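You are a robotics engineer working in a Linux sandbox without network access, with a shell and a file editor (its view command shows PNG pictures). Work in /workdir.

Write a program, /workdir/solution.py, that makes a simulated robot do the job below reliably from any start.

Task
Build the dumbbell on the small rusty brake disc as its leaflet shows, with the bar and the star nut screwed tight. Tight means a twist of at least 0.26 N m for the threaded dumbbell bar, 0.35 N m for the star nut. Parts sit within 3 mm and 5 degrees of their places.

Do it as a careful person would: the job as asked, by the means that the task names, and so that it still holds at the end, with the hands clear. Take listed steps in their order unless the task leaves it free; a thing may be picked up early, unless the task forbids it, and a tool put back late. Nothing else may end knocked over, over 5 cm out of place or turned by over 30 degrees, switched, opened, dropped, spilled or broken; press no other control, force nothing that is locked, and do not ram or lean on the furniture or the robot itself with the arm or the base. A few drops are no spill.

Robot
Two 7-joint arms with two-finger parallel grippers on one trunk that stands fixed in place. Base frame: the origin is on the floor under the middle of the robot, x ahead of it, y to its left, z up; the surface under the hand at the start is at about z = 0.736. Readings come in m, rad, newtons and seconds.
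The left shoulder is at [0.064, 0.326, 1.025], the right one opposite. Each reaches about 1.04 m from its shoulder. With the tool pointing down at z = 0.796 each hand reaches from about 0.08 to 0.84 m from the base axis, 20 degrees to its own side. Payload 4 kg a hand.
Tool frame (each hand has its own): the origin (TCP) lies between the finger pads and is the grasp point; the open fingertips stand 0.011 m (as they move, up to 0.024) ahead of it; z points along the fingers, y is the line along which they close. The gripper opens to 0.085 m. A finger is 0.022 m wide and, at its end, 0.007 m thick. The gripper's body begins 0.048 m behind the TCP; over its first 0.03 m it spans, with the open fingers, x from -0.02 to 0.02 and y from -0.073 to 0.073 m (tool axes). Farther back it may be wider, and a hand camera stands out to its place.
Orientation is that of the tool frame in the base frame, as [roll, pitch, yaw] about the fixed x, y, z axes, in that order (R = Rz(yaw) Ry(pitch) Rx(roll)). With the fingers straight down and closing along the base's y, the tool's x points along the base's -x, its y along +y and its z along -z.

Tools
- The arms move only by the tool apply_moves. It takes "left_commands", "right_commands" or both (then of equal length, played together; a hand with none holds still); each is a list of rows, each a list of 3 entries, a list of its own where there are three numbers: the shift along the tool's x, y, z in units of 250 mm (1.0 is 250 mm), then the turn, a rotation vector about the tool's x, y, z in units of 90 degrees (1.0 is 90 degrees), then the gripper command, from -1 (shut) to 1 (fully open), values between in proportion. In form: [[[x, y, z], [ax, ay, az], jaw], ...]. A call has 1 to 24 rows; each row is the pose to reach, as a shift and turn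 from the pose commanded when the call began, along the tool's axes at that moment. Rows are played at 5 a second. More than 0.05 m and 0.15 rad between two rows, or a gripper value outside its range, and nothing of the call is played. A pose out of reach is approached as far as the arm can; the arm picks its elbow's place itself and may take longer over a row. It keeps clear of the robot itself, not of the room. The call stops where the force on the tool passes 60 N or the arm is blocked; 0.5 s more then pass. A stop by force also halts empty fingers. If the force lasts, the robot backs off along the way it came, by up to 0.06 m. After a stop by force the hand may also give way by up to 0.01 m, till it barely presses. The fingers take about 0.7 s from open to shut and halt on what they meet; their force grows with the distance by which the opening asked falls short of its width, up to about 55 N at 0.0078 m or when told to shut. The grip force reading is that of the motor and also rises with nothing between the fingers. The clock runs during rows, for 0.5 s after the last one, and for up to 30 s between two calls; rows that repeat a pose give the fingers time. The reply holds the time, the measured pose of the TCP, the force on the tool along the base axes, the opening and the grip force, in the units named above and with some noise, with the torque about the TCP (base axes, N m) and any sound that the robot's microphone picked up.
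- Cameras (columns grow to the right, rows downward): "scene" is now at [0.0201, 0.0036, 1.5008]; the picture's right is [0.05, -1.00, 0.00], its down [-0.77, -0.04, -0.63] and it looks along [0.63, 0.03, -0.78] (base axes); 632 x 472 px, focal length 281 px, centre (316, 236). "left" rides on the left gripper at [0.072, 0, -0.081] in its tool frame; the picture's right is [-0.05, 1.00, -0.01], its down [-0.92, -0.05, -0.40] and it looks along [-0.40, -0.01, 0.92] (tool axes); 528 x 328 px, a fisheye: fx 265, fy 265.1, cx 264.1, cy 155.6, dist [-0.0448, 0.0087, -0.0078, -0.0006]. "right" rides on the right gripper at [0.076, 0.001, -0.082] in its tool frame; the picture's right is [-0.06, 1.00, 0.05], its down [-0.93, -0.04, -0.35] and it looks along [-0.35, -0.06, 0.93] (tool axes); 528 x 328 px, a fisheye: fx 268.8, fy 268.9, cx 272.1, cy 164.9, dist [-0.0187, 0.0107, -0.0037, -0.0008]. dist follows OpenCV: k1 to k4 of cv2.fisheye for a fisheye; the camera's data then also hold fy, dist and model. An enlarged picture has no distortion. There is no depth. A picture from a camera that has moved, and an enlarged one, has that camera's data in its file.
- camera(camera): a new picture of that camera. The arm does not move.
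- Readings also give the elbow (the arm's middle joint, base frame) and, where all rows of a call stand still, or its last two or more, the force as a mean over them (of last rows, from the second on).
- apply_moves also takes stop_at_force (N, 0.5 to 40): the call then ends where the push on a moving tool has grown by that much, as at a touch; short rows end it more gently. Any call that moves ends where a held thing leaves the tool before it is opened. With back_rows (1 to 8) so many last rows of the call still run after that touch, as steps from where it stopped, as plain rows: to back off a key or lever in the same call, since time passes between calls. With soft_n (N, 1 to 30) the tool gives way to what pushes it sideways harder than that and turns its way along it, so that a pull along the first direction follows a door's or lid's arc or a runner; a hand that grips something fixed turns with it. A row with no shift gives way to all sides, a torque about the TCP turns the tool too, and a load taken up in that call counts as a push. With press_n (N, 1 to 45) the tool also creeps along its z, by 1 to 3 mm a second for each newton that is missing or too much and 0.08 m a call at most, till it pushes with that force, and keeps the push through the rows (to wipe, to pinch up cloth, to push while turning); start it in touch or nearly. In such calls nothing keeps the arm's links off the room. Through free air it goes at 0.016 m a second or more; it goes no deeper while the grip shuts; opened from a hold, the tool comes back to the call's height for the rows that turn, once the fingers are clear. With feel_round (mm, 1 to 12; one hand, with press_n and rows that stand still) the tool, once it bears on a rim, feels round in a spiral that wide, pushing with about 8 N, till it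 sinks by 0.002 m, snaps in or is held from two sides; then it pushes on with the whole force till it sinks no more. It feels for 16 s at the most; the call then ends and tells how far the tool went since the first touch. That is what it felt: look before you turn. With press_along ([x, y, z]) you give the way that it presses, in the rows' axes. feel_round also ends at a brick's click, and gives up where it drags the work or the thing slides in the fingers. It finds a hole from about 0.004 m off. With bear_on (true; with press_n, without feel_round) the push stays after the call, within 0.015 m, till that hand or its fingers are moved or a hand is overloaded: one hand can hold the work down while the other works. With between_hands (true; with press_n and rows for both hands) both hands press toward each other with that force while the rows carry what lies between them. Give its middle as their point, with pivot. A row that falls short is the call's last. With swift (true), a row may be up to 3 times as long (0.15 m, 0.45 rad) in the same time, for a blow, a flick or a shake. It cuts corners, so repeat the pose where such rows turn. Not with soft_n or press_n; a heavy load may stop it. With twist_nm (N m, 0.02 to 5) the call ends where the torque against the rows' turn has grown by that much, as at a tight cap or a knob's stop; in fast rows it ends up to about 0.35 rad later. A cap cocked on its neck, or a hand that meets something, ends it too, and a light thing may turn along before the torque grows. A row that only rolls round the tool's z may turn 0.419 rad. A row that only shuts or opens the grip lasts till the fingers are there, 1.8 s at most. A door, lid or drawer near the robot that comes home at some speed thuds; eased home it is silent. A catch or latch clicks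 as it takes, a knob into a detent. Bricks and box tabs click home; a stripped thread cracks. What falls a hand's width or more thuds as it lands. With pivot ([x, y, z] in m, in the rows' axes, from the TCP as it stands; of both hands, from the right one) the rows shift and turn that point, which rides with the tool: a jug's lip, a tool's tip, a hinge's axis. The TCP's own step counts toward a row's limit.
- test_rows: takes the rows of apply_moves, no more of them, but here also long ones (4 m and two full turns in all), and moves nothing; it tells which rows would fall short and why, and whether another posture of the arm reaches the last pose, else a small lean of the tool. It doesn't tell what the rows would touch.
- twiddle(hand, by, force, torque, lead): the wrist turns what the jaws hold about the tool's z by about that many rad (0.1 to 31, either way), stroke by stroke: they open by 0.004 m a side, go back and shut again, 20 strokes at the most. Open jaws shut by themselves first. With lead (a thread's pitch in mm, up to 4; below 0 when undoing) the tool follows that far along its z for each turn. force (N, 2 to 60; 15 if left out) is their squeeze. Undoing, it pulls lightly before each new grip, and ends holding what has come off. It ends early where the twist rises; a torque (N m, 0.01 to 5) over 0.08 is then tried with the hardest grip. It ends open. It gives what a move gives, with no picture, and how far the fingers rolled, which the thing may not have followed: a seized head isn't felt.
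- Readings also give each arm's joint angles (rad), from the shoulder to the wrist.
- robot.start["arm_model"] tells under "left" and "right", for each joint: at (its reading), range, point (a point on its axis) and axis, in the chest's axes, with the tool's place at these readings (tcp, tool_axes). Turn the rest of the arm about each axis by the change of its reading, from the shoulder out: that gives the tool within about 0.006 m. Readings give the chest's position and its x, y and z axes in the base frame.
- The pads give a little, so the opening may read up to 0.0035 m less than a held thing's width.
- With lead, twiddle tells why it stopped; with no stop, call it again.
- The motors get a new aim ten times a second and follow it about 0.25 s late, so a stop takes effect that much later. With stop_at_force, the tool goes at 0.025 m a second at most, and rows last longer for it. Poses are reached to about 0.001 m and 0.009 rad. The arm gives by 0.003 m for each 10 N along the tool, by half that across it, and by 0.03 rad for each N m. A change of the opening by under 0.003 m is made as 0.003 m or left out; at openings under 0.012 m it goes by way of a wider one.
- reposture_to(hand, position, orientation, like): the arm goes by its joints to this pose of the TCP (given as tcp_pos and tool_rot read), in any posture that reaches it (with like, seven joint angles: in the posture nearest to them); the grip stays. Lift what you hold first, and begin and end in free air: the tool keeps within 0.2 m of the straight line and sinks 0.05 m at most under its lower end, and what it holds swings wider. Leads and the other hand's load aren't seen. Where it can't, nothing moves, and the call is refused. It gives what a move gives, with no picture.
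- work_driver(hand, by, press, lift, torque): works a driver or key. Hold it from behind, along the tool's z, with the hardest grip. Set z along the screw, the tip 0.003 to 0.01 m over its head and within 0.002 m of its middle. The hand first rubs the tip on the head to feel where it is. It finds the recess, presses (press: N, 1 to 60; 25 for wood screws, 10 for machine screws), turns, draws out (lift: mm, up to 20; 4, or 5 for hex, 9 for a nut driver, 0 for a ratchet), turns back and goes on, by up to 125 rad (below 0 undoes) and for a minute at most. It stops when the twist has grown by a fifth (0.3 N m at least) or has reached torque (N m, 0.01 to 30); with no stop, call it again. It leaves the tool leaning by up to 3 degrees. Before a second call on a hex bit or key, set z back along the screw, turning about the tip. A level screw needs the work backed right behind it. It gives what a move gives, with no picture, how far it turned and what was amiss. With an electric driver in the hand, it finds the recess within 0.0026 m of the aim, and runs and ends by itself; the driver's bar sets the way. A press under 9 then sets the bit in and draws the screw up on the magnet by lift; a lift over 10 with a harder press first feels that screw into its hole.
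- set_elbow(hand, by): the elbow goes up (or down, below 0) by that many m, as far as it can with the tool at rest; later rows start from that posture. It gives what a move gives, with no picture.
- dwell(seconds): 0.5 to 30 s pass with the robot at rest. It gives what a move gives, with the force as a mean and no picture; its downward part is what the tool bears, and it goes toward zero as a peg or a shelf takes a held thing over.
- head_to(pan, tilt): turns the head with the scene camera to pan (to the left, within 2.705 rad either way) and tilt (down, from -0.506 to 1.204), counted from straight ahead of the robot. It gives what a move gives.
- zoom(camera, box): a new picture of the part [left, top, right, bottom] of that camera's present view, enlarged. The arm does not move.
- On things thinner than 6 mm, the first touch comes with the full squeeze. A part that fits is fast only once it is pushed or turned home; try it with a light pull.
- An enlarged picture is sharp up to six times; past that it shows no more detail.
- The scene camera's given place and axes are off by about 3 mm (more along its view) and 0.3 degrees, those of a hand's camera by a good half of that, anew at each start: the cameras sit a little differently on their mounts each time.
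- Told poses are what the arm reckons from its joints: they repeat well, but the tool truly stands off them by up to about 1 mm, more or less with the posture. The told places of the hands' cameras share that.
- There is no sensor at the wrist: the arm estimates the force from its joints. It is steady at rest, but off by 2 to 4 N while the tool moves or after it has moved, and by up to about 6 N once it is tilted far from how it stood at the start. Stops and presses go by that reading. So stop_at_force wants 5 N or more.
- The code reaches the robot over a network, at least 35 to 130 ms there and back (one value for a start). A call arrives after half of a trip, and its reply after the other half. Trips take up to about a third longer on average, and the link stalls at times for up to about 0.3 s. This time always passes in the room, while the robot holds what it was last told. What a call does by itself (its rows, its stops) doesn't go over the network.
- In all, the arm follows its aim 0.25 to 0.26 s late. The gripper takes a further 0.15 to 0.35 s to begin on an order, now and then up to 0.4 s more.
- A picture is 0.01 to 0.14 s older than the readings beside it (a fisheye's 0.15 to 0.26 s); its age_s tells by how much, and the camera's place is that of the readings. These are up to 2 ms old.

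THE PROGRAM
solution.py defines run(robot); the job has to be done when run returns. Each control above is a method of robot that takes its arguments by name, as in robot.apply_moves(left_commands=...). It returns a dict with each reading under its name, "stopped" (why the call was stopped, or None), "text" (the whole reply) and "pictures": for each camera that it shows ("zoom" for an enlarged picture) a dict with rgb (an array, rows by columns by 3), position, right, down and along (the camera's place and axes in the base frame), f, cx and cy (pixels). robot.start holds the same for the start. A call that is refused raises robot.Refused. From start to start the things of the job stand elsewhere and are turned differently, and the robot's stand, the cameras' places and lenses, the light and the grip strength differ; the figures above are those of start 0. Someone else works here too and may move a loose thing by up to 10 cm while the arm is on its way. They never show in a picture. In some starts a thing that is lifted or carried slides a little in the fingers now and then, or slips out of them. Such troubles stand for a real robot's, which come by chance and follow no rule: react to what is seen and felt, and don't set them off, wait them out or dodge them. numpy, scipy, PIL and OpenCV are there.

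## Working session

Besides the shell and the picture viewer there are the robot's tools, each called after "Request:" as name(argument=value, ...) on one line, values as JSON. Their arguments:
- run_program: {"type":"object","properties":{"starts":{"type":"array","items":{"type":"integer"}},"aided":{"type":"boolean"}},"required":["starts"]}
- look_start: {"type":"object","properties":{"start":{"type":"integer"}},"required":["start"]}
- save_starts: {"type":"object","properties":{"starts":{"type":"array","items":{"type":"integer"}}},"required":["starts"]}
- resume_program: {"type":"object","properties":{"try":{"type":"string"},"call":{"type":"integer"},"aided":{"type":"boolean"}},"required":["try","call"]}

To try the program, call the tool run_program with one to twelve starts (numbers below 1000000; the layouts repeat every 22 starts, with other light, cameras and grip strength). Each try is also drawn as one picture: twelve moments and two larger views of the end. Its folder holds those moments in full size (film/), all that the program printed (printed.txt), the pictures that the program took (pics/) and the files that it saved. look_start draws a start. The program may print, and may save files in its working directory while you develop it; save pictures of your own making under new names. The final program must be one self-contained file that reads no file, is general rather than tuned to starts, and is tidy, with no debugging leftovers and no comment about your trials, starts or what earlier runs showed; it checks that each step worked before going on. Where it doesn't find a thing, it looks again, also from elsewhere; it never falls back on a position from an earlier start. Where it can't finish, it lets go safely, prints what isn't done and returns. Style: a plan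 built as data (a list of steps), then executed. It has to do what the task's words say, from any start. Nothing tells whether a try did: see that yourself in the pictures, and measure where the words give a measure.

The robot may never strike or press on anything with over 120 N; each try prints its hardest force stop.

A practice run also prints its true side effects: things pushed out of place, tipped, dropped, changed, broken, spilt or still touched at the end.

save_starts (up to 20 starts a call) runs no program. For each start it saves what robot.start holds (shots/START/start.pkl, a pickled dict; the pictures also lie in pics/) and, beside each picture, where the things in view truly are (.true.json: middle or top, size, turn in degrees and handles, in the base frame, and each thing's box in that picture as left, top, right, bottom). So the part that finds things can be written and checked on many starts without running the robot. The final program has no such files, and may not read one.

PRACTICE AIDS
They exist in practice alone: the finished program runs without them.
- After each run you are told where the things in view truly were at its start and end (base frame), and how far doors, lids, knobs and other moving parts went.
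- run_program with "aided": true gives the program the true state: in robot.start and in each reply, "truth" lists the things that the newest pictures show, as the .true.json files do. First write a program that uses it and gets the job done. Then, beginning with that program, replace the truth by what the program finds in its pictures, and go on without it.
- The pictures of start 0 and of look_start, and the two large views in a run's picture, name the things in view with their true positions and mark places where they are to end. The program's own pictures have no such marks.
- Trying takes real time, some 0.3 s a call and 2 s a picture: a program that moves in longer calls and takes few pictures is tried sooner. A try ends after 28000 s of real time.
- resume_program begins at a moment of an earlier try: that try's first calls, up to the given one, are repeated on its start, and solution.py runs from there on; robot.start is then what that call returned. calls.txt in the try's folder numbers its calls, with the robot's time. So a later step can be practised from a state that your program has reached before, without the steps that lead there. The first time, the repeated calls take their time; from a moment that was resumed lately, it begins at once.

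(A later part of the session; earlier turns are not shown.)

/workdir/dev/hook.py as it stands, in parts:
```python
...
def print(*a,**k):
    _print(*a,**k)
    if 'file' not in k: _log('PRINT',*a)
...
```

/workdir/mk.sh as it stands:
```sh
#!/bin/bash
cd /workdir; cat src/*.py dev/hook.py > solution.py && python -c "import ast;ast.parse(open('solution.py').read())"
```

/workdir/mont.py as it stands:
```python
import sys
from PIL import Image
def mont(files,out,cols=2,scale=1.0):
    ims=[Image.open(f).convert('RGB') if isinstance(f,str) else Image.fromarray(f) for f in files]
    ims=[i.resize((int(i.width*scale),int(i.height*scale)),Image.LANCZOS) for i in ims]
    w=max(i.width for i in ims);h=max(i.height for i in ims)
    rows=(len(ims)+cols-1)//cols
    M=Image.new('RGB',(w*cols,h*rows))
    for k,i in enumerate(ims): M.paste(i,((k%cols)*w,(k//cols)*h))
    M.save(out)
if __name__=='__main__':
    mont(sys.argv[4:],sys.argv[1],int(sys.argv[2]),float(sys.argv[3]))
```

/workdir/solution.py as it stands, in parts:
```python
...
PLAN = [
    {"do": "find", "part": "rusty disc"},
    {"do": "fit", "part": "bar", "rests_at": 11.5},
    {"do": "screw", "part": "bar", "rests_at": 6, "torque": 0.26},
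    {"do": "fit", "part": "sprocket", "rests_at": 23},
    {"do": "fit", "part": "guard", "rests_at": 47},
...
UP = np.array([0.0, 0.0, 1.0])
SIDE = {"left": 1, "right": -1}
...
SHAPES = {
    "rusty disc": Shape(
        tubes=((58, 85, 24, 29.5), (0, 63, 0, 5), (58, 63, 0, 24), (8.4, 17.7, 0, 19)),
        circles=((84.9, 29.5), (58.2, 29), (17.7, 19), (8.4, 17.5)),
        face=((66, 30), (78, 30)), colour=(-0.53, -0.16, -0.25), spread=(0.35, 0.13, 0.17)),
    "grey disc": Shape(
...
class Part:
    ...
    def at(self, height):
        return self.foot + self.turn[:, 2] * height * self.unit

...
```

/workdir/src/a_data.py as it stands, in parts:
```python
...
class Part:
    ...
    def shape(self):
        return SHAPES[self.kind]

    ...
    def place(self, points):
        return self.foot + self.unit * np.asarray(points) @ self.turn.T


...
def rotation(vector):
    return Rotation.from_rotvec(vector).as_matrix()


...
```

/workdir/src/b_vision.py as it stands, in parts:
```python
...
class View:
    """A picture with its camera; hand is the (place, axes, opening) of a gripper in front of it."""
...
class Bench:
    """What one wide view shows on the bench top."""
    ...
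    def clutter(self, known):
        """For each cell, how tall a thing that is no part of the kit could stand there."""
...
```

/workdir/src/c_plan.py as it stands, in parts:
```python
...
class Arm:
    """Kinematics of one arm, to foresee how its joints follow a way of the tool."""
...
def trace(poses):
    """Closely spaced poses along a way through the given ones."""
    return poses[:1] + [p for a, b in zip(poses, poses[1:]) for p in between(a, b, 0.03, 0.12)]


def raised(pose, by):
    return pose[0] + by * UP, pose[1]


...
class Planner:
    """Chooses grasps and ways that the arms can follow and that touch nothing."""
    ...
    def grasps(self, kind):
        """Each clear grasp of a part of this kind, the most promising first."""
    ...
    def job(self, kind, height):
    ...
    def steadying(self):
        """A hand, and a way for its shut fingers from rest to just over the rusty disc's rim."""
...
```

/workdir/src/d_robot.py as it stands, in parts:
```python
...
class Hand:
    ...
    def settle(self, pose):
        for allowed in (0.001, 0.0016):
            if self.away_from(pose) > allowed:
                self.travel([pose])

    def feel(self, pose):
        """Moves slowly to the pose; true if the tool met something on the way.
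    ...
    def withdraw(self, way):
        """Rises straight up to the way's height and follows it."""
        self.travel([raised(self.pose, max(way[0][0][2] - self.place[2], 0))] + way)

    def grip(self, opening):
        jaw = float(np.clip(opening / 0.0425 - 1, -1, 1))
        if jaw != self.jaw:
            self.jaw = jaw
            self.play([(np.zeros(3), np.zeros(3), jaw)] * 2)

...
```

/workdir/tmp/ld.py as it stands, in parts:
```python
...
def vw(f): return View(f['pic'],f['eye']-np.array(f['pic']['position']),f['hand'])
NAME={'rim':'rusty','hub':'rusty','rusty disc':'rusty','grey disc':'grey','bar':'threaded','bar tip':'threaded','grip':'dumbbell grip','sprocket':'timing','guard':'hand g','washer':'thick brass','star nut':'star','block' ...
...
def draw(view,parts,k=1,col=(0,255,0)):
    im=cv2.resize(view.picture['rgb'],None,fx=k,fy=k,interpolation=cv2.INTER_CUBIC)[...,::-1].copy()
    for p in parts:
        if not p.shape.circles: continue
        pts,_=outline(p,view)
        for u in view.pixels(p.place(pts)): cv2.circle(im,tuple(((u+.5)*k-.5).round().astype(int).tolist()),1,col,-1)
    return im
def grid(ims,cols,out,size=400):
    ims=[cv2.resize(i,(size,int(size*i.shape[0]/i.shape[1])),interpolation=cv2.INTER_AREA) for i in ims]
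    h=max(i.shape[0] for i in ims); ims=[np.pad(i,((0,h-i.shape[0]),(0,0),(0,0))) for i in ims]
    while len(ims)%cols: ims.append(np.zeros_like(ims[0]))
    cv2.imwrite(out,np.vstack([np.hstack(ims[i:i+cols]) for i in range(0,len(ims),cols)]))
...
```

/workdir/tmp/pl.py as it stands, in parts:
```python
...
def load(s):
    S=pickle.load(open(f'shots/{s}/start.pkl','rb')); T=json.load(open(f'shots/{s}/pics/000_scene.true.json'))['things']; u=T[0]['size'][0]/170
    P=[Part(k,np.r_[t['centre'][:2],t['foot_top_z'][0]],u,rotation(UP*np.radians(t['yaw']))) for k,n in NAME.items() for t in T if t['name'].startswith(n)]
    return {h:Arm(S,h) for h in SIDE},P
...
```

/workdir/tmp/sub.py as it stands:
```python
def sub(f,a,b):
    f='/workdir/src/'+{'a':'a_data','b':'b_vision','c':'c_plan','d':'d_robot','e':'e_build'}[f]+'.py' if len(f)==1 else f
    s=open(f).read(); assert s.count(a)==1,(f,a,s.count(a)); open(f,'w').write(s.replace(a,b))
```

```bash
cd /workdir && cat src/e_build.py
```

```text
class Builder:
    """Carries out the steps of the plan and checks each of them."""

    def __init__(self, robot):
        self.robot = robot
        readings = dict(robot.start)
        self.hands = {name: Hand(robot, name, readings) for name in SIDE}
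        self.head = View(robot.start["pictures"]["scene"])
        self.head_error = np.zeros(3)
        self.base = None       # the rusty disc
        self.stack = []        # kind and height of each part on it
        self.loose = []
        self.clutter = None
        self.failed = []       # jobs whose grasp did not work

    def on_axis(self, kind, height):
        bar = 0 if kind in ("hub", "bar", "bar tip") else BAR_TOP - height
        return Part(kind, self.base.at(height), self.base.unit, bar=bar)

    def built(self):
        return [self.base] + [self.on_axis(kind, z) for kind, z in self.stack]

    def landmark(self):
        """The part of the dumbbell that the head sees best."""
        tops = [part for part in self.built() if part.kind == "grey disc"]
        return tops[0] if tops else replace(self.base, kind="rim")

    def planner(self):
        arms = {name: hand.arm for name, hand in self.hands.items()}
        return Planner(arms, self.built(), self.loose, self.clutter, self.failed)

    # Looking

    def overview(self):
        """The bench as the head sees it, from two enlarged halves."""
        corners = self.head.pixels(lattice([0.27, 0.97], [-0.56, 0.56], [BENCH_GUESS]).reshape(-1, 3))
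        top = self.head.pixels(np.array([0.82, 0.1, BENCH_GUESS + 0.3]))
        low, high = np.minimum(corners.min(0), top), corners.max(0)
        half = (high - low) / (3.9, 2)
        halves = [enlarge(self.robot, "scene", self.head, centre, half) for centre in (low + half, high - half)]
        return View(stitch(halves), self.head_error)

    def head_look(self, point, radius):
        half = radius / self.head.pixel_size(point)
        picture = enlarge(self.robot, "scene", self.head, self.head.pixels(point), (1.33 * half, half))
        return View(picture, self.head_error)

    def from_head(self, part):
        return fit(self.head_look(part.at(30), 0.12), part, 0.012)

    def views_from_above(self):
        """Views of the bench from each hand's camera, high over it."""
        for x in (0.58, 0.42):
            for hand in self.hands.values():
                hand.rest("upright")
                rest = hand.pose
                hand.grip(0.085)
                hand.settle((np.array([x, 0.18 * SIDE[hand.name], rest[0][2] - 0.03]), tool(0, 0.35)))
                picture = self.robot.camera(camera=hand.name)["pictures"][hand.name]
                view = View(picture, hand.axes @ hand.camera_error, (*hand.pose, hand.opening))
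                hand.travel([rest])
                yield view

    def spot(self, view):
        """Updates where the loose parts lie; those that this view cannot show keep their places."""
        bench = Bench(view, self.base.foot[2], self.base.unit)
        waiting = [step["part"] for step in PLAN if step["do"] == "fit"][len(self.stack):]
        found = []
        for kind in (k for k in SHAPES if k in waiting):
            known = self.built() + found
            hidden = view.covered(known, 20)
            seen = [p for p in bench.find(kind, waiting.count(kind), known) if p.match > 0.2]
            kept = [p for p in self.loose if p.kind == kind
                    and all(np.linalg.norm(p.foot - s.foot) > 0.02 for s in seen)
                    and (view.hand or View.sample([hidden], view.pixels(p.foot[None]))[0][0])]
            for part in seen:
                if kind == "star nut":
                    part.turn = rotation(lobe_heading(view, part) * UP)
            found += sorted(seen + kept, key=lambda p: -p.match)[:waiting.count(kind)]
        blocks = [Part("block", p.at(-BAR_FOOT_IN_BLOCK), p.unit) for p in found if p.kind == "bar"]
        self.loose = found + (blocks or [p for p in self.loose if p.kind == "block"])
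        return bench

    def survey(self, needed=None):
        """Sees where everything lies now; looks from elsewhere for a needed part that is not seen."""
        for hand in self.hands.values():
            hand.park()
        view = self.overview()
        mark = self.landmark()
        seen = fit(view, mark, 0.015)
        if seen.match < 0.35:
            around = lattice(*[np.arange(-0.1, 0.11, 0.05)] * 2, [0]).reshape(-1, 3)
            seen = max((fit(view, replace(mark, foot=mark.foot + a), 0.03) for a in around), key=lambda p: p.match)
            if seen.match < 0.25:
                raise Trouble("the dumbbell is not to be seen")
        self.base = replace(self.base, foot=self.base.foot + seen.foot - mark.foot)
        self.clutter = self.spot(view).clutter(self.built() + self.loose)
        views = self.views_from_above()
        while needed and not any(p.kind == needed for p in self.loose):
            view = next(views, None)
            if view is None:
                raise Trouble(f"the {needed} is not to be seen")
            self.spot(view)

    def sight(self, hand, part, reach, depth=0.0):
        """Measures a part closely with a hand's camera."""
        radius, height = part.shape.circles[0]
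        radius = max(radius, min(part.shape.radius, 45)) + 10 * (part.kind == "grip")
        for _ in range(2):
            view = hand.look(part.at(height), radius * part.unit + reach)
            seen = fit(view, part, reach, depth)
            if seen.match > 0.24:
                if part.kind == "star nut":
                    seen.turn = rotation(lobe_heading(view, seen) * UP)
                return seen
        raise Trouble(f"the {part.kind} is not where it was expected")

    def sight_axis(self, hand):
        """Where this hand has to go to be over the dumbbell's axis, at the bench's height."""
        kind, height = self.stack[-1] if self.stack else ("hub", 0)
        if kind not in ("hub", "grey disc", "washer", "star nut"):
            kind, height = "bar tip", self.stack[0][1]
        return self.sight(hand, self.on_axis(kind, height), 0.008).at(-height)

    # Finding the rusty disc

    def find(self, step):
        """Looks at the rusty disc and touches it, to gauge the kit, the bench and the cameras."""
        for hand in self.hands.values():
            hand.rest("upright")
            hand.grip(0.085)
            hand.calibrate()
        disc = find_rusty_disc(self.overview())
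        disc = disc or next(filter(None, map(find_rusty_disc, self.views_from_above())), None)
        if disc is None:
            raise Trouble("the rusty disc is not to be seen")
        hand = self.hands["left"]
        rest = hand.pose
        hand.travel([(disc.foot + [-0.09, 0.02, 0.37], tool(0, 0.25))])
        view = hand.look(disc.foot, 0.12)
        hand.travel([rest])
        from_head = View(self.head_look(disc.foot, 0.13).picture)
        disc = fit(view, disc, 0.024, 0.024)
        if min(disc.match, fit(from_head, disc, 0.024).match) < 0.35:
            raise Trouble("the rusty disc is not where it was")
        self.gauge(disc, view.eye, from_head, BENCH_GUESS + 30 * disc.unit)
        self.survey()
        name, way = self.planner().steadying()
        mark = self.from_head(self.base)
        with self.steadied(self.hands[name], way) as rim_height:
            pass
        self.check_unmoved(mark)
        self.gauge(disc, view.eye, from_head, rim_height)

    def gauge(self, disc, eye, from_head, rim_height):
        """The disc as a hand saw it from eye gets its true distance and size by the height of its rim."""
        gain = (eye[2] - rim_height) / (eye[2] - disc.at(30)[2])
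        self.base = replace(disc, foot=eye + gain * (disc.foot - eye), unit=gain * disc.unit)
        self.head_error = self.base.foot - fit(from_head, self.base, 0.024).foot
        self.loose = []

    @contextmanager
    def steadied(self, hand, way):
        """Keeps the hand's shut fingers pressing on the rusty disc's rim; gives the rim's height."""
        hand.rest("slanted")
        hand.grip(0)
        try:
            hand.travel(way[1:])
            hand.play(hand.rows_to([hand.pose] * 12), press_n=25, bear_on=True,
                      press_along=(-UP @ hand.axes).tolist())
            height = (hand.place + hand.axes @ SHUT_CORNER)[2]
            if hand.reading("ft_force")[2] < 12 or abs(height - self.base.at(30)[2]) > 0.017:
                raise Trouble("the steadying hand missed the rusty disc's rim")
            yield height
        finally:
            hand.travel([raised(hand.pose, 0.02)])
            hand.withdraw(way[-2::-1])

    def check_unmoved(self, mark):
        now = self.from_head(mark)
        if now.match < 0.2 or np.linalg.norm(now.foot - mark.foot) > 0.0045:
            raise Trouble("the rusty disc has been moved")

    # Putting a part on

    def fit(self, step):
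        kind, height = step["part"], step["rests_at"]
        self.survey(kind)
        job = self.planner().job(kind, height)
        hand = self.hands[job.hand]
        hand.rest(job.posture)
        hand.grip(0.085 if kind == "bar" else job.opening)
        mark = self.from_head(self.landmark())
        way_out = job.leave[-1:]
        try:
            hand.travel(job.enter)
            way_out = job.enter[:1] + way_out
            axis = self.sight_axis(hand)
            hand.grip(job.opening)
            hand.travel(job.fetch)
            way_out = job.fetch[::-1] + way_out
            part, grasp = self.pick_up(hand, job)
            try:
                hand.travel(job.carry, step=0.03)
                self.check_unmoved(mark)
                self.lower(hand, part, grasp, axis, height)
            except Trouble:
                self.put_back(hand, job, grasp)
                raise
            way_out = job.leave
            hand.grip(job.opening)
            seated = replace(self.on_axis(kind, height), foot=axis + height * part.unit * UP)
            part = self.sight(hand, seated, 0.004, 0.0 if kind == "bar" else 0.012)
            if abs(part.foot[2] - seated.foot[2]) > 0.006:
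                raise Trouble(f"the {kind} does not sit at its height")
            self.stack.append((kind, height))
        finally:
            hand.withdraw(way_out)

    @staticmethod
    def holds(hand, part):
        return abs(hand.opening - 2 * part.shape.held_by[0] * part.unit + 0.001) < 0.004

    def pick_up(self, hand, job):
        """Looks at the part from just above and grips it; gives the part and the tool's pose."""
        kind, heading = job.part.kind, job.heading
        self.loose.remove(job.part)
        self.failed.append(job)
        top = replace(job.part, kind="bar tip" if kind == "bar" else kind)
        part = replace(self.sight(hand, top, 0.011), kind=kind)
        if kind == "star nut":
            heading += wrap(heading_of(part.turn[:, 1]) - heading, LOBE)
        grasp = grasp_pose(part, heading, job.tilt)
        hand.settle(raised(grasp, hand.place[2] - grasp[0][2]))
        if hand.feel(grasp) and hand.place[2] > grasp[0][2] + 0.0015:
            raise Trouble(f"the fingers met something beside the {kind}")
        hand.settle(grasp)
        hand.grip(0)
        if not self.holds(hand, part):
            hand.grip(job.opening)
            raise Trouble(f"the fingers did not close on the {kind}")
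        self.failed.pop()
        across = hand.axes[:, 1]
        return replace(part, foot=part.foot - across * (across @ (part.foot - hand.place))), hand.pose

    @staticmethod
    def put_back(hand, job, grasp):
        """Returns the way that the part was carried and, if it is still held, sets it down."""
        way = trace(job.carry)
        nearest = int(np.argmin([np.linalg.norm((p - hand.place) * (1, 1, 0.2)) for p, _ in way]))
        held = hand.opening > 1.5 * job.part.shape.held_by[0] * job.part.unit
        try:
            hand.grip(0 if held else job.opening)
            hand.withdraw(way[nearest::-1] if held else way[nearest:nearest + 1])
            if held:
                hand.settle(raised(grasp, 0.03))
        finally:
            if held:
                hand.feel(raised(hand.pose, grasp[0][2] - 0.001 - hand.place[2]))
                hand.grip(job.opening)

    @staticmethod
    def carried(part, then, now):
        """A held part after the tool went from one pose to another."""
        turn = now[1] @ then[1].T
        return replace(part, foot=now[0] + turn @ (part.foot - then[0]), turn=turn @ part.turn)

    def in_hand(self, hand, part):
        """Measures how the held part lies in the fingers now."""
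        if not self.holds(hand, part):
            raise Trouble(f"the {part.kind} has slipped in the fingers")
        bar = part.kind == "bar"
        view = hand.look(part.at(part.shape.circles[0][1]), 0.08 if bar else 0.045)
        level = fit(view, part, 0.009, 0.0 if bar else 0.012)
        leaning = fit(view, level, 0.004, 0.0 if bar else 0.006, lean=hand.axes[:, 1])
        best = leaning if leaning.match > level.match + 0.04 else level
        return best if best.match > 0.18 else part

    def lower(self, hand, part, grasp, axis, height):
        """Lines the held part up with the axis and lowers it until it rests at its height."""
        mouth = (HUB_TOP if part.kind == "bar" else BAR_TOP) * part.unit
        seat = height * part.unit

        def probe(aside):
            """How high the part's foot gets stopped when it is lowered this far off the axis."""
            upright = rotation(np.cross(part.turn[:, 2], UP))
            lowest = axis + aside + upright @ (grasp[0] - part.foot), upright @ grasp[1]
            hand.settle(raised(lowest, mouth + 0.02))
            hand.feel(raised(lowest, seat - 0.005))
            return self.carried(part, grasp, hand.pose).foot[2] - axis[2]

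        for number, aside in enumerate(np.vstack([np.zeros((2, 3)), ring(0.002, 0, 4), ring(0.004, 0, 6)])):
            part, grasp = self.in_hand(hand, self.carried(part, grasp, hand.pose)), hand.pose
            reached = probe(aside)
            if reached < seat + 0.003:
                return
            hand.travel([raised(hand.pose, mouth + 0.02 - reached)], step=0.015)
            if part.kind == "bar" and number == 0:
                # The fingers hide how far the bar has slid down; a touch on the hub's face tells.
                reached = probe(np.cross(UP, hand.axes[:, 1]) * 13 * part.unit)
                part = replace(part, foot=part.foot + (mouth - reached) * UP)
                hand.travel([raised(hand.pose, 0.02)])
        raise Trouble(f"the {part.kind} does not go on")

    # Screwing

    def screw(self, step):
        """One hand steadies the rusty disc while the other screws the top part down."""
        kind, height = self.stack[-1]
        self.survey()
        name, way = self.planner().steadying()
        hand = next(h for h in self.hands.values() if h.name != name)
        hand.rest("upright")
        hand.grip(2 * SHAPES[kind].held_by[0] * self.base.unit + 0.016)
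        rest = hand.pose
        out = heading_of(self.base.foot - hand.arm.points[1])
        lookout = self.base.at(280) + 0.04 * UP - 0.06 * tool(out, 0)[:, 0], tool(out, 0)
        with self.steadied(self.hands[name], way):
            try:
                hand.travel([lookout])
                top = self.on_axis("bar tip" if kind == "bar" else kind, height)
                top = self.sight(hand, top, 0.008, 0.014)
                left = max((top.foot[2] - self.base.foot[2]) / top.unit - step["rests_at"], 0)
                self.wind(hand, replace(top, kind=kind), out, left / THREAD_PITCH * 2 * np.pi, step["torque"])
                hand.withdraw([lookout])
                home = replace(self.on_axis(top.kind, step["rests_at"]), foot=top.at(-left))
                if self.sight(hand, home, 0.009, 0.014).foot[2] > home.foot[2] + 0.003:
                    raise Trouble(f"the {kind} has not gone all the way down")
                self.stack[-1] = kind, step["rests_at"]
            finally:
                hand.grip(0.085)
                hand.withdraw([lookout, rest])

    def wind(self, hand, part, out, expected, torque):
        """Turns the part clockwise, stroke by stroke, until it holds well over the asked torque."""
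        nut = part.kind == "star nut"
        width = 2 * part.shape.held_by[0] * part.unit
        heading = out + 2.0
        if nut:
            heading += wrap(heading_of(part.turn[:, 1]) - heading, LOBE)
        place = part.at(4 if nut else 212) + fingertip(width) * UP
        hand.settle((np.append(place[:2], hand.place[2]), tool(heading, 0)))
        if hand.feel((place, tool(heading, 0))):
            raise Trouble(f"the fingers met something beside the {part.kind}")
        hand.settle((place, tool(heading, 0)))
        lead = THREAD_PITCH * part.unit / (2 * np.pi)
        turned, twists = 0.0, []
        while turned < expected + 4 * np.pi and len(twists) < 3:
            hand.grip(0)
            if not self.holds(hand, part):
                raise Trouble(f"the fingers did not close on the {part.kind}")
            idle, stroke, peak = hand.twist(), 0.0, None
            while stroke < STROKE - 0.05 and peak is None:
                ahead, left = expected - 3.5 - turned - stroke, STROKE - stroke
                if ahead > 0.3:
                    angle, step, limit = min(left, ahead), 0.28, 0.5
                else:
                    angle, step, limit = min(left, 2.1), 0.11, 0.22
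                went, stopped = hand.roll(angle, step, sink=angle * lead, twist_nm=limit)
                stroke += went
                if stopped or hand.twist() - idle > 0.2:
                    went, peak = self.tighten(hand, idle, torque)
                    stroke += went
            turned += stroke
            hand.grip(width + 0.016)
            if peak is not None:
                twists.append(peak - (idle + 2 * hand.twist()) / 3)
                if twists[-1] > torque + 0.08:
                    break
            hand.roll(-max(round(stroke / LOBE), 1) * LOBE, 0.4)
        if max(twists, default=0.0) < torque:
            raise Trouble(f"the {part.kind} does not get tight")

    @staticmethod
    def tighten(hand, idle, torque):
        """Turns on in small steps, feeling the twist at rest. Gives the angle and the
        highest twist, which is None if the part still runs freely."""
        angle, twists = 0.0, []
        while len(twists) < 24 and max(twists[:-4], default=0.0) < torque + 0.12:
            angle += hand.roll(0.05, 0.05, wait=2)[0]
            twists.append(hand.twist() - idle)
            if len(twists) > 1 and twists[-1] > torque + 0.35:
                break
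            if len(twists) > 2 and max(twists[-7:]) < 0.15:
                return angle, None
        return angle, idle + np.mean(sorted(twists)[-2:])


def run(robot):
    builder = Builder(robot)
    for number, step in enumerate(PLAN):
        for _ in range(4):
            try:
                getattr(builder, step["do"])(step)
                break
            except (Trouble, robot.Refused) as trouble:
                print(f"{step['do']} {step['part']}: {trouble}")
        else:
            print("Not done:", ", ".join(f"{s['do']} {s['part']}" for s in PLAN[number:]))
            return
    print("The dumbbell is built, with the bar and the star nut tight.")
```

```bash
cd /workdir && cat dev/hook.py && cat tmp/pl.py && cat tmp/sv.py && cat tmp/ld.py && cat lg.sh && cat tmp/vf.py && nproc
```

```text
# ---- development hooks
import pickle, traceback, time
_LOG=open('log.txt','w'); _FITS=[]; _ST={'n':0,'truth':[],'t':0}; _VIEWS=[]
_NAME={'rim':'rusty','hub':'rusty','rusty disc':'rusty','grey disc':'grey','bar':'threaded','bar tip':'threaded','grip':'dumbbell grip','sprocket':'timing','guard':'hand g','washer':'thick brass','star nut':'star','block':'bar block'}
def _log(*a): print(_ST['n'],*a,file=_LOG,flush=True)
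def _mm(v): return np.round(np.array(v)*1e3,1).tolist()
def _err(p):
    c=[(np.r_[t['centre'][:2],t['foot_top_z'][0]],t) for t in _ST['truth'] if t['name'].startswith(_NAME.get(p.kind,'?'))]
    if not c: return ''
    f,t=min(c,key=lambda x:np.linalg.norm(x[0]-p.foot)); return f"err {_mm(p.foot-f)} tilt {t['tilt']} yaw {t['yaw']}"
def _rel():
    y={t['name'][:4]:t['yaw'] for t in _ST['truth']}
    return 'rel %s/%s/%s'%(y.get('rust'),(y.get('thre',0)-y.get('rust',0))%360,(y.get('star',0)-y.get('thre',0))%360)
class _Spy:
    def __init__(s,r): s.r=r; s.start=r.start; s.Refused=r.Refused
    def __getattr__(s,n):
        def f(**k):
            _ST['n']+=1; o=getattr(s.r,n)(**k)
            if o.get('truth'):
                for t in o['truth']:
                    old=[u for u in _ST['truth'] if u['name']==t['name']]; c=np.array(t['centre'])
                    near=min(np.linalg.norm(c-o[h+'_tcp_pos']) for h in SIDE) if 'left_tcp_pos' in o else 1
                    if len(old)==sum(u['name']==t['name'] for u in o['truth']) and near>0.06 and min(np.linalg.norm(c-u['centre']) for u in old)>0.008:
                        _log('JUMP',t['name'],[u['centre'] for u in old],'->',t['centre'],'tilt',t['tilt'],'hand %.2f'%near)
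                _ST['truth']=o['truth']
            if n=='apply_moves':
                h='left' if 'left_commands' in k else 'right'
                ex=[l for l in o['text'].split('\n') if not l.startswith(('time_s','left','right','chest','head','stopped'))]
                _log('  mv',h[0],o['time_s'],len(k[h+'_commands']),{a:b for a,b in k.items() if 'comm' not in a and 'along' not in a} or '',o[h+'_tcp_pos'],o[h+'_tool_rot'][2],'F',o[h+'_ft_force'],'Mz',o[h+'_moment'][2],'w',o[h+'_gripper_width'],o[h+'_finger_force'],_rel(),'q',np.round(o[h+'_joint angles'],1).tolist(),(o['stopped'] or '')[:90],ex or '')
            return o
        return f
_fit=fit
def fit(view,part,reach,depth=0.0,lean=None):
    r=_fit(view,part,reach,depth,lean)
    who=traceback.extract_stack(limit=2)[0].name
    if view.hand or who in('from_head','survey') or reach>0.02:
        _log('FIT',who,'hand' if view.hand else 'head',r.kind,'m %.2f'%r.match,'moved',_mm(r.foot-part.foot),'lean %.1f'%np.degrees(np.arccos(min(1,r.turn[2,2]))),_err(r))
        if view.hand: _FITS.append(dict(n=_ST['n'],who=who,pic=view.picture,eye=view.eye,hand=view.hand,part=vars(part).copy(),res=vars(r).copy(),args=(reach,depth,lean),truth=_ST['truth']))
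    return r
def _wrap(cls,name,after):
    old=getattr(cls,name)
    def new(*a,**k):
        t=time.process_time(); r=old(*a,**k); after(r,time.process_time()-t,*a); return r
    setattr(cls,name,new)
def _spot(r,t,b,view):
    _log('SPOT %.1fs'%t,[(p.kind,_mm(p.foot[:2]),round(float(p.match),2),_err(p)[4:].split(' tilt')[0]) for p in b.loose]); _VIEWS.append(dict(n=_ST['n'],pic=view.picture,eye=view.eye,hand=view.hand,base=vars(b.base).copy(),stack=list(b.stack),loose=[vars(p).copy() for p in b.loose],truth=_ST['truth']))
_wrap(Builder,'spot',_spot)
_wrap(Builder,'gauge',lambda r,t,b,s:_log('BASE',_mm(b.base.foot),'unit %.4f'%(b.base.unit*1e3),b.base.match,_err(b.base),'head',_mm(b.head_error),'cams',[_mm(h.camera_error) for h in b.hands.values()]))
_wrap(Planner,'job',lambda j,t,*a:_log('JOB %.1fs'%t,j.part.kind,j.hand,_mm(j.part.foot),'heading %.2f'%j.heading,j.tilt,'open',_mm(j.opening)))
_wrap(Builder,'lower',lambda r,t,b,h,p,g,axis,height:_log('LOWERED',p.kind,_mm(b.carried(p,g,h.pose).foot-axis-UP*height*p.unit)))
_print=print
def print(*a,**k):
    _print(*a,**k)
    if 'file' not in k: _log('PRINT',*a)
_wrap(Builder,'wind',lambda r,t,b,h,p,*a:_log('WOUND',p.kind,_rel()))
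_tg=Builder.tighten
def _tighten(h,idle,tq):
    r=_tg(h,idle,tq); _log('TIGHTEN idle',idle,'angle %.2f'%r[0],'peak',r[1],_rel(),'grip',h.reading('finger_force')); return r
Builder.tighten=staticmethod(_tighten)
_run=run
def run(robot):
    try: _run(_Spy(robot))
    finally: pickle.dump(dict(fits=_FITS,views=_VIEWS),open('data.pkl','wb'))
import sys,glob,json,pickle,time; sys.path[:0]=['.']
exec(''.join(open(f).read() for f in sorted(glob.glob('src/*.py'))))
NAME={'rusty disc':'rusty','grey disc':'grey','bar':'threaded','grip':'dumbbell grip','sprocket':'timing','guard':'hand g','washer':'thick brass','star nut':'star'}
def load(s):
    S=pickle.load(open(f'shots/{s}/start.pkl','rb')); T=json.load(open(f'shots/{s}/pics/000_scene.true.json'))['things']; u=T[0]['size'][0]/170
    P=[Part(k,np.r_[t['centre'][:2],t['foot_top_z'][0]],u,rotation(UP*np.radians(t['yaw']))) for k,n in NAME.items() for t in T if t['name'].startswith(n)]
    return {h:Arm(S,h) for h in SIDE},P
def sim(arms,P,verbose=True):
    base=P[0]; loose=P[1:]+[Part('block',p.at(-17),p.unit) for p in P if p.kind=='bar']; built=[base]; out=[]; ok=True
    cl=np.zeros((len(Bench.XS),len(Bench.YS)),'f4'); cl[Bench.XS>max(p.foot[0] for p in P)+0.08]=.3
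    cl[np.ix_((Bench.XS>.5)&(Bench.XS<.66),Bench.YS<min(p.foot[1] for p in P)-.06)]=.08
    for st in PLAN[1:]:
        t=time.time(); pl=Planner(arms,built,loose,cl)
        if st['do']=='screw':
            r='R' if pl.steadying('right') else 'L' if pl.steadying('left') else 'FAIL'; out.append('hold'+r); ok&=r!='FAIL'; continue
        try: j=pl.job(st['part'],st['rests_at']); p=j.part; out.append(f"{st['part'][:3]} {j.hand[0]}{j.heading:.1f}/{j.tilt:.1f}"+(f" {time.time()-t:.0f}s" if time.time()-t>3 else ''))
        except Trouble: p=[p for p in loose if p.kind==st['part']][0]; out.append(f"FAIL {p.kind} {p.foot[:2].round(2)} {len(pl.grasps(p.kind))} {time.time()-t:.0f}s"); ok=False
        loose.remove(p); built.append(Part(p.kind,base.at(st['rests_at'] if p.kind!='bar' else 6),p.unit))
    if verbose or not ok: print(' | '.join(out if verbose else [o for o in out if 'FAIL' in o]),flush=True)
    return ok
if __name__=='__main__':
    for s in range(12): print(s,end=' '); sim(*load(s))
import sys,glob,json,pickle,time; sys.path[:0]=['.']
exec(open('src/a_data.py').read()+open('src/b_vision.py').read())
from mont import mont
np.set_printoptions(precision=2,suppress=True,linewidth=150)
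NAME={'rusty disc':'rusty','grey disc':'grey','bar':'threaded','grip':'dumbbell grip','sprocket':'timing','guard':'hand g','washer':'thick brass','star nut':'star'}
def draw(view,parts,gamma=.6):
    im=(255*(view.picture['rgb']/255.)**gamma).astype('u1')
    for p in parts:
        for u in view.pixels(p.place(outline(p,view)[0])): cv2.circle(im,tuple(np.round(u).astype(int)),0,(0,255,255),-1)
    return im
def test(tag,pic,T,stat):
    v=View(pic); d=find_rusty_disc(v); known=[d]; e0=d.foot[:2]-T[0]['centre'][:2]; B=Bench(v,BENCH_GUESS,d.unit); bad=[]
    stat.setdefault('rusty disc',[]).append((d.match,0,np.linalg.norm(e0)*1e3))
    for k,n in(('grey disc',1),('bar',1),('grip',1),('sprocket',2),('guard',2),('washer',1),('star nut',1)):
        f=B.find(k,n+1,known); tt=[t['centre'][:2] for t in T if t['name'].startswith(NAME[k])]
        if len(f)<len(tt): bad.append(k+' missing')
        for p in f[:n]:
            e=min([np.linalg.norm(p.foot[:2]-e0-t) for t in tt]+[9])
            if e>.008: bad.append((k,round(e,3),round(p.match,2)))
            else: stat.setdefault(k,[]).append((p.match,f[n].match if len(f)>n else 0,e*1e3))
        known+=f[:n]
    if bad or np.linalg.norm(e0)>.02: print(tag,e0*1e3,round(d.unit*170/T[0]['size'][0],3),bad)
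    return v,known,B
if __name__=='__main__':
    stat={}; ims=[]; t=time.time()
    for s in(1,2,3):
        D=pickle.load(open(f'runs/003_start{s}/data.pkl','rb')); v,known,B=test(s,D['wide'],D['truth'],stat)
        ims+=[draw(v,known),cv2.resize((np.sqrt(B.clutter(known)/.3)*255).astype('u1')[::-1,::-1],None,fx=2,fy=2)]
    mont(ims[2:4],'tmp/c.png',2,1); print(time.time()-t)
    for k,x in stat.items(): print(k,np.min(x,0)[0].round(2),np.max(x,0)[1:])
    stat={}
    for f in sorted(glob.glob('shots/*/start.pkl')):
        test(f[6:-10],pickle.load(open(f,'rb'))['pictures']['scene'],json.load(open(f[:-9]+'pics/000_scene.true.json'))['things'],stat)
    for k,x in stat.items(): print(k,np.min(x,0)[0].round(2),np.max(x,0)[1:])
import pickle,glob,sys,os
sys.path.insert(0,'/workdir')
exec(''.join(open(f).read() for f in sorted(glob.glob('/workdir/src/*.py'))))
from mont import mont
def load(run): return pickle.load(open(f'/workdir/runs/{run}/data.pkl','rb'))
def vw(f): return View(f['pic'],f['eye']-np.array(f['pic']['position']),f['hand'])
NAME={'rim':'rusty','hub':'rusty','rusty disc':'rusty','grey disc':'grey','bar':'threaded','bar tip':'threaded','grip':'dumbbell grip','sprocket':'timing','guard':'hand g','washer':'thick brass','star nut':'star','block':'bar block'}
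def tr(truth,kind,near=None):
    c=[(np.r_[t['centre'][:2],t['foot_top_z'][0]],t) for t in truth if t['name'].startswith(NAME[kind])]
    if not c: return None,None
    return min(c,key=lambda x:0 if near is None else np.linalg.norm(x[0]-near))
def draw(view,parts,k=1,col=(0,255,0)):
    im=cv2.resize(view.picture['rgb'],None,fx=k,fy=k,interpolation=cv2.INTER_CUBIC)[...,::-1].copy()
    for p in parts:
        if not p.shape.circles: continue
        pts,_=outline(p,view)
        for u in view.pixels(p.place(pts)): cv2.circle(im,tuple(((u+.5)*k-.5).round().astype(int).tolist()),1,col,-1)
    return im
def grid(ims,cols,out,size=400):
    ims=[cv2.resize(i,(size,int(size*i.shape[0]/i.shape[1])),interpolation=cv2.INTER_AREA) for i in ims]
    h=max(i.shape[0] for i in ims); ims=[np.pad(i,((0,h-i.shape[0]),(0,0),(0,0))) for i in ims]
    while len(ims)%cols: ims.append(np.zeros_like(ims[0]))
    cv2.imwrite(out,np.vstack([np.hstack(ims[i:i+cols]) for i in range(0,len(ims),cols)]))
def mm(v): return np.round(np.array(v)*1e3,1).tolist()
#!/bin/bash
# lg.sh run from to [width]
awk -v a=$2 -v b=$3 '$1>=a && $1<=b' /workdir/runs/$1/log.txt | grep -v SPOT | sed "s/ rel [^ ]*//; s/ tilt 0//; s/ lean 0.0//; s/stopped in row/STOP/; s/{'stop_at_force': \([0-9]*\)}/f\1/; s/ ([a-z]* hand)//; s/, / /g; s/  */ /g" | { if [ -z "$Q" ]; then sed 's/ q \[[^]]*\]//'; else cat; fi; } | cut -c1-${4:-130}
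# vf.py run n n n ... : draw the hand fits at these calls
exec(open('/workdir/tmp/ld.py').read())
ims=[];run=None
for a in sys.argv[1:]:
    if '_' in a: F=load(a)['fits']; continue
    f=[f for f in F if f['n']==int(a)][-1]
    ims.append(np.clip(draw(vw(f),[Part(**f['res'])])*1.6,0,255).astype('u1'))
grid(ims,min(4,len(ims)),'/workdir/tmp/a.png',380)
2
```

```bash
cd /workdir && sed -i "s/_wrap(Builder,'gauge',lambda r,t,b,s:/_wrap(Builder,'gauge',lambda r,t,b,*s:/" dev/hook.py && python - <<'E'
s=open('tmp/pl.py').read()
s=s.replace("Planner(arms,built,loose,cl)","Planner(arms,built,loose,cl,[])")
s=s.replace("r='R' if pl.steadying('right') else 'L' if pl.steadying('left') else 'FAIL'; out.append('hold'+r); ok&=r!='FAIL'; continue",
"""try: r=pl.steadying()[0][0]
            except Trouble: r='FAIL'
            out.append('hold'+r); ok&=r!='FAIL'; continue""")
open('tmp/pl.py','w').write(s)
E
cat > tmp/cl.py <<'E'
exec(open('/workdir/tmp/ld.py').read())
ims=[]
for run in sys.argv[1:]:
    k=0
    if ':' in run: run,k=run.split(':')
    f=load(run)['views'][int(k)]; v=vw(f); base=Part(**f['base']); loose=[Part(**p) for p in f['loose']]
    built=[base]+[Part(kd,base.at(z),base.unit) for kd,z in f['stack']]
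    B=Bench(v,base.foot[2],base.unit); c=B.clutter(built+loose)
    m=cv2.cvtColor((np.sqrt(c/.3)*255).astype('u1'),cv2.COLOR_GRAY2BGR)
    for p in built+loose:
        cv2.circle(m,(int((p.foot[1]-B.YS[0])/B.CELL),int((p.foot[0]-B.XS[0])/B.CELL)),int(p.shape.radius*p.unit/B.CELL),(0,255,0),1)
    ims+=[draw(v,built+loose),m[::-1,::-1].copy()]
grid(ims,2,'/workdir/tmp/a.png',700)
E
python tmp/cl.py 018_start2 018_start3 018_start5; time python tmp/pl.py
```

```text
0 bar l-0.7/1.2 | holdr | spr r1.6/1.0 | gua r1.0/1.0 | gri l-1.0/1.0 | gua l-1.6/1.0 | spr r1.2/1.0 | gre l-0.2/0.0 | was r0.9/0.0 | sta l-1.3/0.5 | holdr
1 bar l-0.9/1.2 | holdr | spr r1.4/1.0 | gua r1.2/1.0 | gri r1.0/1.0 | gua r0.3/1.0 | spr r1.2/1.0 | gre l-0.2/0.0 | was r-1.0/0.0 | sta l-0.0/0.5 | holdr
2 bar l-0.7/1.2 | holdr | spr r1.4/1.0 | gua l-1.2/1.0 | gri r1.0/1.0 | gua r-0.9/1.0 | spr r1.2/1.0 | gre l0.0/0.0 | was r0.7/0.0 | sta l-0.1/0.0 | holdr
3 bar l-0.9/1.2 | holdr | spr l-1.0/1.0 6s | gua r0.9/1.0 | gri r1.0/1.0 | gua l-0.9/1.0 | spr r1.0/1.0 | gre l-0.2/0.0 | was r0.2/0.5 30s | sta l0.0/0.5 | holdr
4 bar l-1.0/1.2 | holdr | spr r0.9/1.0 | gua r-0.3/1.0 | gri r1.0/1.0 | gua r0.7/1.0 | spr l-0.7/1.0 4s | gre l-0.2/0.0 | was r0.3/0.0 | sta l0.1/0.0 | holdr
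5 bar l-1.0/1.2 | holdr | spr r1.4/1.0 | gua r0.9/1.0 | gri r1.0/1.0 | gua l-0.9/1.0 | spr r1.0/1.0 | gre l-0.2/0.0 | was r0.2/0.0 | sta l-0.8/0.0 | holdr
6 bar l-1.0/1.2 | holdr | spr r1.2/1.0 | gua r0.5/1.0 | gri r1.0/1.0 | gua l-1.0/1.0 12s | spr r1.0/1.0 | gre l-0.2/0.0 | was r0.5/0.0 | sta l0.2/0.5 | holdr
7 bar l-0.9/1.2 | holdr | spr r1.0/1.0 | gua r0.7/1.0 | gri r1.0/1.0 | gua r0.0/1.0 | spr l-1.4/1.0 | gre r0.9/0.0 | was r-0.7/0.0 | sta l0.4/0.5 | holdr
8 bar l-0.9/1.2 | holdr | spr r1.0/1.0 | gua r1.9/1.0 | gri r1.0/1.0 | gua r0.3/1.0 | spr r0.9/1.0 | gre l-0.3/0.0 | was r1.4/0.0 | sta l0.2/0.5 | holdr
9 bar l-1.0/1.2 | holdr | spr l-0.9/1.0 | gua r0.7/1.0 | gri r0.9/1.0 | gua r0.7/1.0 | spr r0.9/1.0 | gre l-0.3/0.0 | was r0.2/0.0 | sta l0.3/0.0 | holdr
10 bar l-0.7/1.2 | holdr | spr r1.7/1.0 | gua r1.2/1.0 5s | gri r1.0/1.0 | gua l-1.0/1.0 | spr l-0.5/1.0 | gre l-0.2/0.0 | was r0.2/0.0 | sta l-2.5/0.0 | holdr
11 bar l-0.9/1.2 | holdr | spr r1.2/1.0 | gua r-0.2/1.0 | gri r1.0/1.0 | gua r1.2/1.0 | spr r1.0/1.0 | gre l-0.2/0.0 | was r1.4/0.0 | sta l-0.1/0.5 | holdr
real	1m30.459s
user	1m29.538s
sys	0m0.070s
```

View /workdir/tmp/a.png

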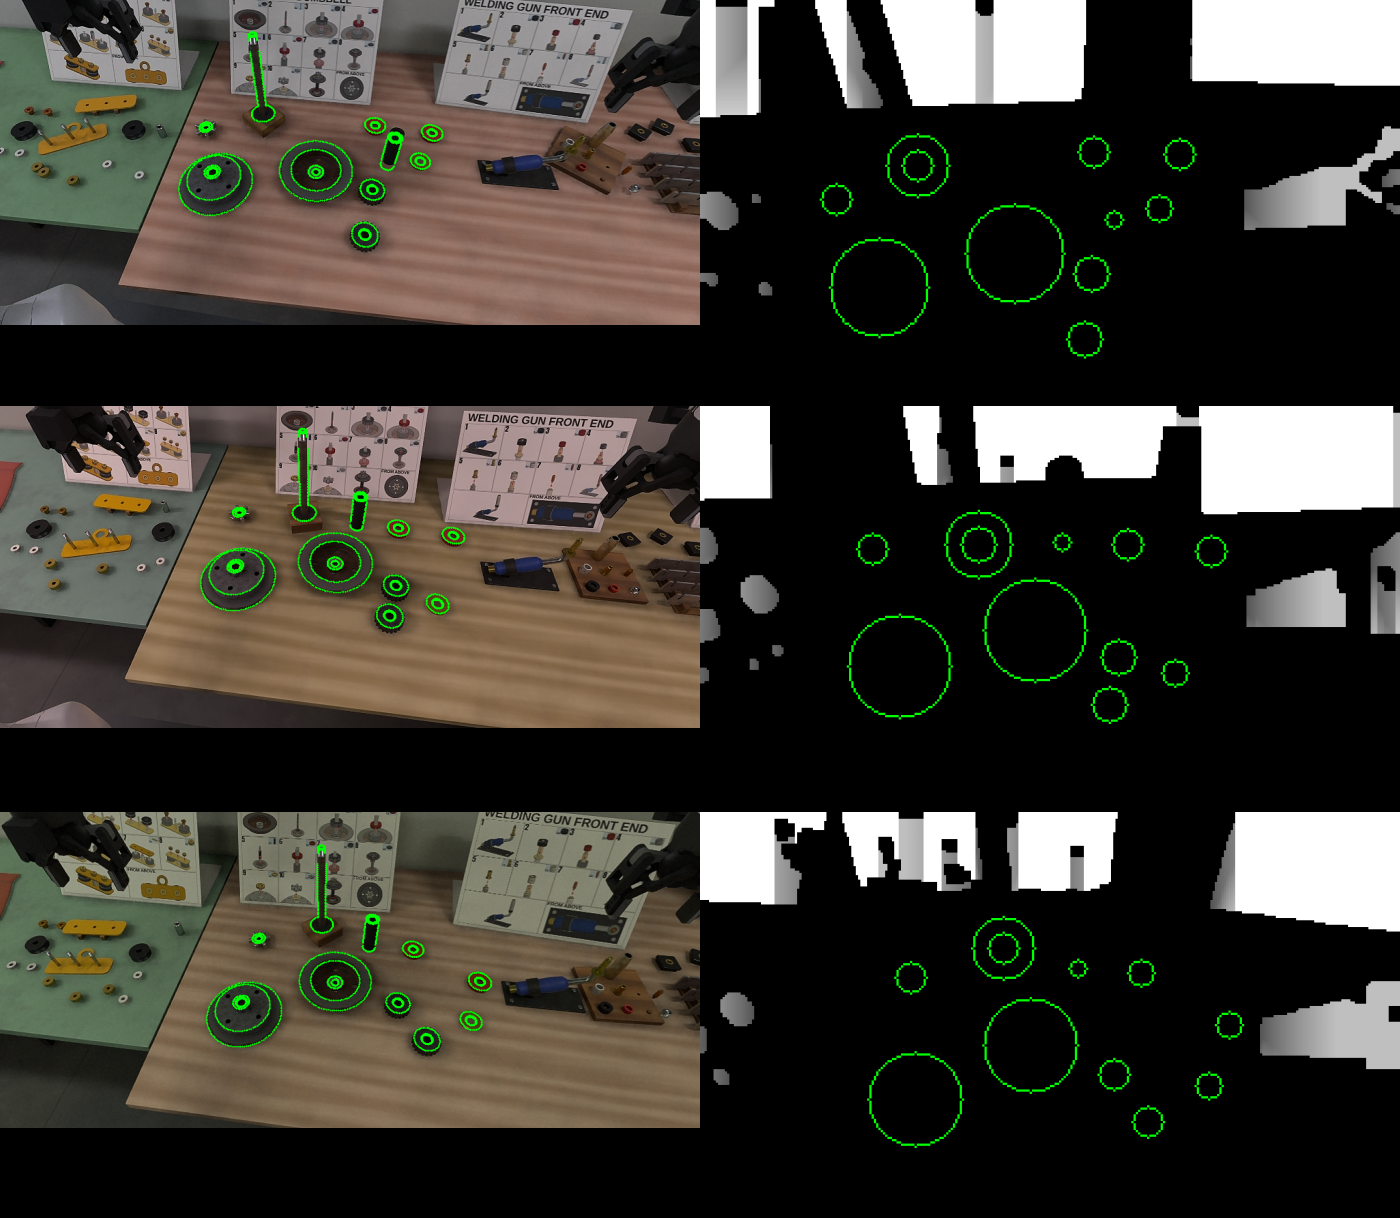

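```bash
cd /workdir && cat > tmp/pl2.py <<'E'
exec(open('/workdir/tmp/ld.py').read())
import time,json
def sim(arms,base,loose,cl):
    built=[base]; out=[]
    for st in PLAN[1:]:
        t=time.time(); pl=Planner(arms,built,loose,cl,[])
        if st['do']=='screw':
            try: r=pl.steadying()[0][0]
            except Trouble: r='FAIL'
            out.append('hold'+r); continue
        try: j=pl.job(st['part'],st['rests_at']); p=j.part; out.append(f"{st['part'][:3]} {j.hand[0]}{j.heading:.1f}/{j.tilt:.1f}"+(f" {time.time()-t:.0f}s" if time.time()-t>3 else ''))
        except Trouble: p=[p for p in loose if p.kind==st['part']][0]; out.append(f"FAIL {p.kind} {p.foot[:2].round(2)} {len(pl.grasps(p.kind))} {time.time()-t:.0f}s")
        loose.remove(p); built.append(Part(p.kind,base.at(st['rests_at'] if p.kind!='bar' else 6),p.unit))
    print(' | '.join(out),flush=True)
def shot(s):
    S=pickle.load(open(f'shots/{s}/start.pkl','rb')); T=json.load(open(f'shots/{s}/pics/000_scene.true.json'))['things']; u=T[0]['size'][0]/170
    P=[Part(k,np.r_[t['centre'][:2],t['foot_top_z'][0]],u,rotation(UP*np.radians(t['yaw']))) for k in list(SHAPES)[:8]+['block'] for t in T if t['name'].startswith(NAME[k])]
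    return {h:Arm(S,h) for h in SIDE},P[0],P[1:],Bench(View(S['pictures']['scene']),P[0].foot[2],u)
if __name__=='__main__':
  for run in sys.argv[1:]:
    s=int(run.split('start')[1])
    f=load(run)['views'][0]; v=vw(f); base=Part(**f['base']); loose=[Part(**p) for p in f['loose']]
    print(run,end=' '); sim(shot(s%22)[0],base,loose,Bench(v,base.foot[2],base.unit).clutter([base]+loose))
E
python tmp/pl2.py 018_start2 018_start3 018_start4 018_start5 016_start0 016_start1
```

```text
018_start2 bar l-0.7/1.2 | holdr | spr r1.6/1.0 3s | gua r1.7/1.0 | gri r1.0/1.0 | gua r1.2/1.0 | spr r1.2/1.0 | gre l0.0/0.0 | was r0.2/0.0 | sta l-0.1/0.0 | holdr
018_start3 bar l-0.9/1.2 | holdr | spr l-1.0/1.0 6s | gua r0.9/1.0 | gri r1.0/1.0 | gua r-0.5/1.0 | spr r1.0/1.0 | gre l-0.2/0.0 | was r0.2/0.5 28s | sta l0.0/0.0 | holdr
018_start4 bar l-1.0/1.2 | holdr | spr r1.6/1.0 | gua r-0.2/1.0 | gri r1.0/1.0 | gua r0.9/1.0 | spr r1.2/1.0 | gre l-0.2/0.0 | was r0.3/0.0 | sta l0.0/0.0 | holdr
018_start5 bar l-1.0/1.2 | holdr | spr r1.4/1.0 | gua r0.9/1.0 | gri r1.0/1.0 | gua l-1.0/1.0 | spr r1.0/1.0 | gre l-0.2/0.0 | was r0.2/0.0 | sta l0.3/0.0 | holdr
016_start0 bar l-0.7/1.2 | holdr | spr r1.6/1.0 | gua r0.9/1.0 | gri l-1.0/1.0 | gua r0.9/1.0 | spr r1.2/1.0 | gre l-0.2/0.0 | was r1.9/0.0 | sta l0.8/0.0 | holdr
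016_start1 bar l-0.9/1.2 | holdr | spr r1.4/1.0 | gua r1.2/1.0 | gri r1.0/1.0 | gua r0.3/1.0 | spr r1.2/1.0 | gre l-0.2/0.0 | was r0.0/0.0 | sta l0.0/0.0 | holdr
```

```bash
cd /workdir && cat > tmp/e.py <<'E'
exec(open('tmp/sub.py').read())
sub('c','''def raised(pose, by):''','''def onward(way, place):
    """The rest of a way, from its pose that lies most nearly over a place."""
    way = trace(way)
    return way[np.argmin([np.linalg.norm((p - place) * (1, 1, 0.2)) for p, _ in way]):]


def raised(pose, by):''')
sub('e','''            hand.withdraw(way_out)''','''            hand.withdraw(onward(way_out, hand.place))''')
sub('e','''        """Returns the way that the part was carried and, if it is still held, sets it down."""
        way = trace(job.carry)
        nearest = int(np.argmin([np.linalg.norm((p - hand.place) * (1, 1, 0.2)) for p, _ in way]))
        held = hand.opening > 1.5 * job.part.shape.held_by[0] * job.part.unit
        try:
            hand.grip(0 if held else job.opening)
            hand.withdraw(way[nearest::-1] if held else way[nearest:nearest + 1])
            if held:
                hand.settle(raised(grasp, 0.03))
        finally:
            if held:
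                hand.feel(raised(hand.pose, grasp[0][2] - 0.001 - hand.place[2]))
                hand.grip(job.opening)
''','''        """Sets a part that is still held down where it came from, and lets go."""
        if hand.opening > job.part.shape.held_by[0] * job.part.unit:
            hand.withdraw(onward(job.carry[::-1], hand.place))
            hand.settle(raised(grasp, 0.03))
            hand.feel(raised(grasp, -0.001))
        hand.grip(job.opening)
''')
E
python tmp/e.py && ./mk.sh
```

```text
(no output)
```

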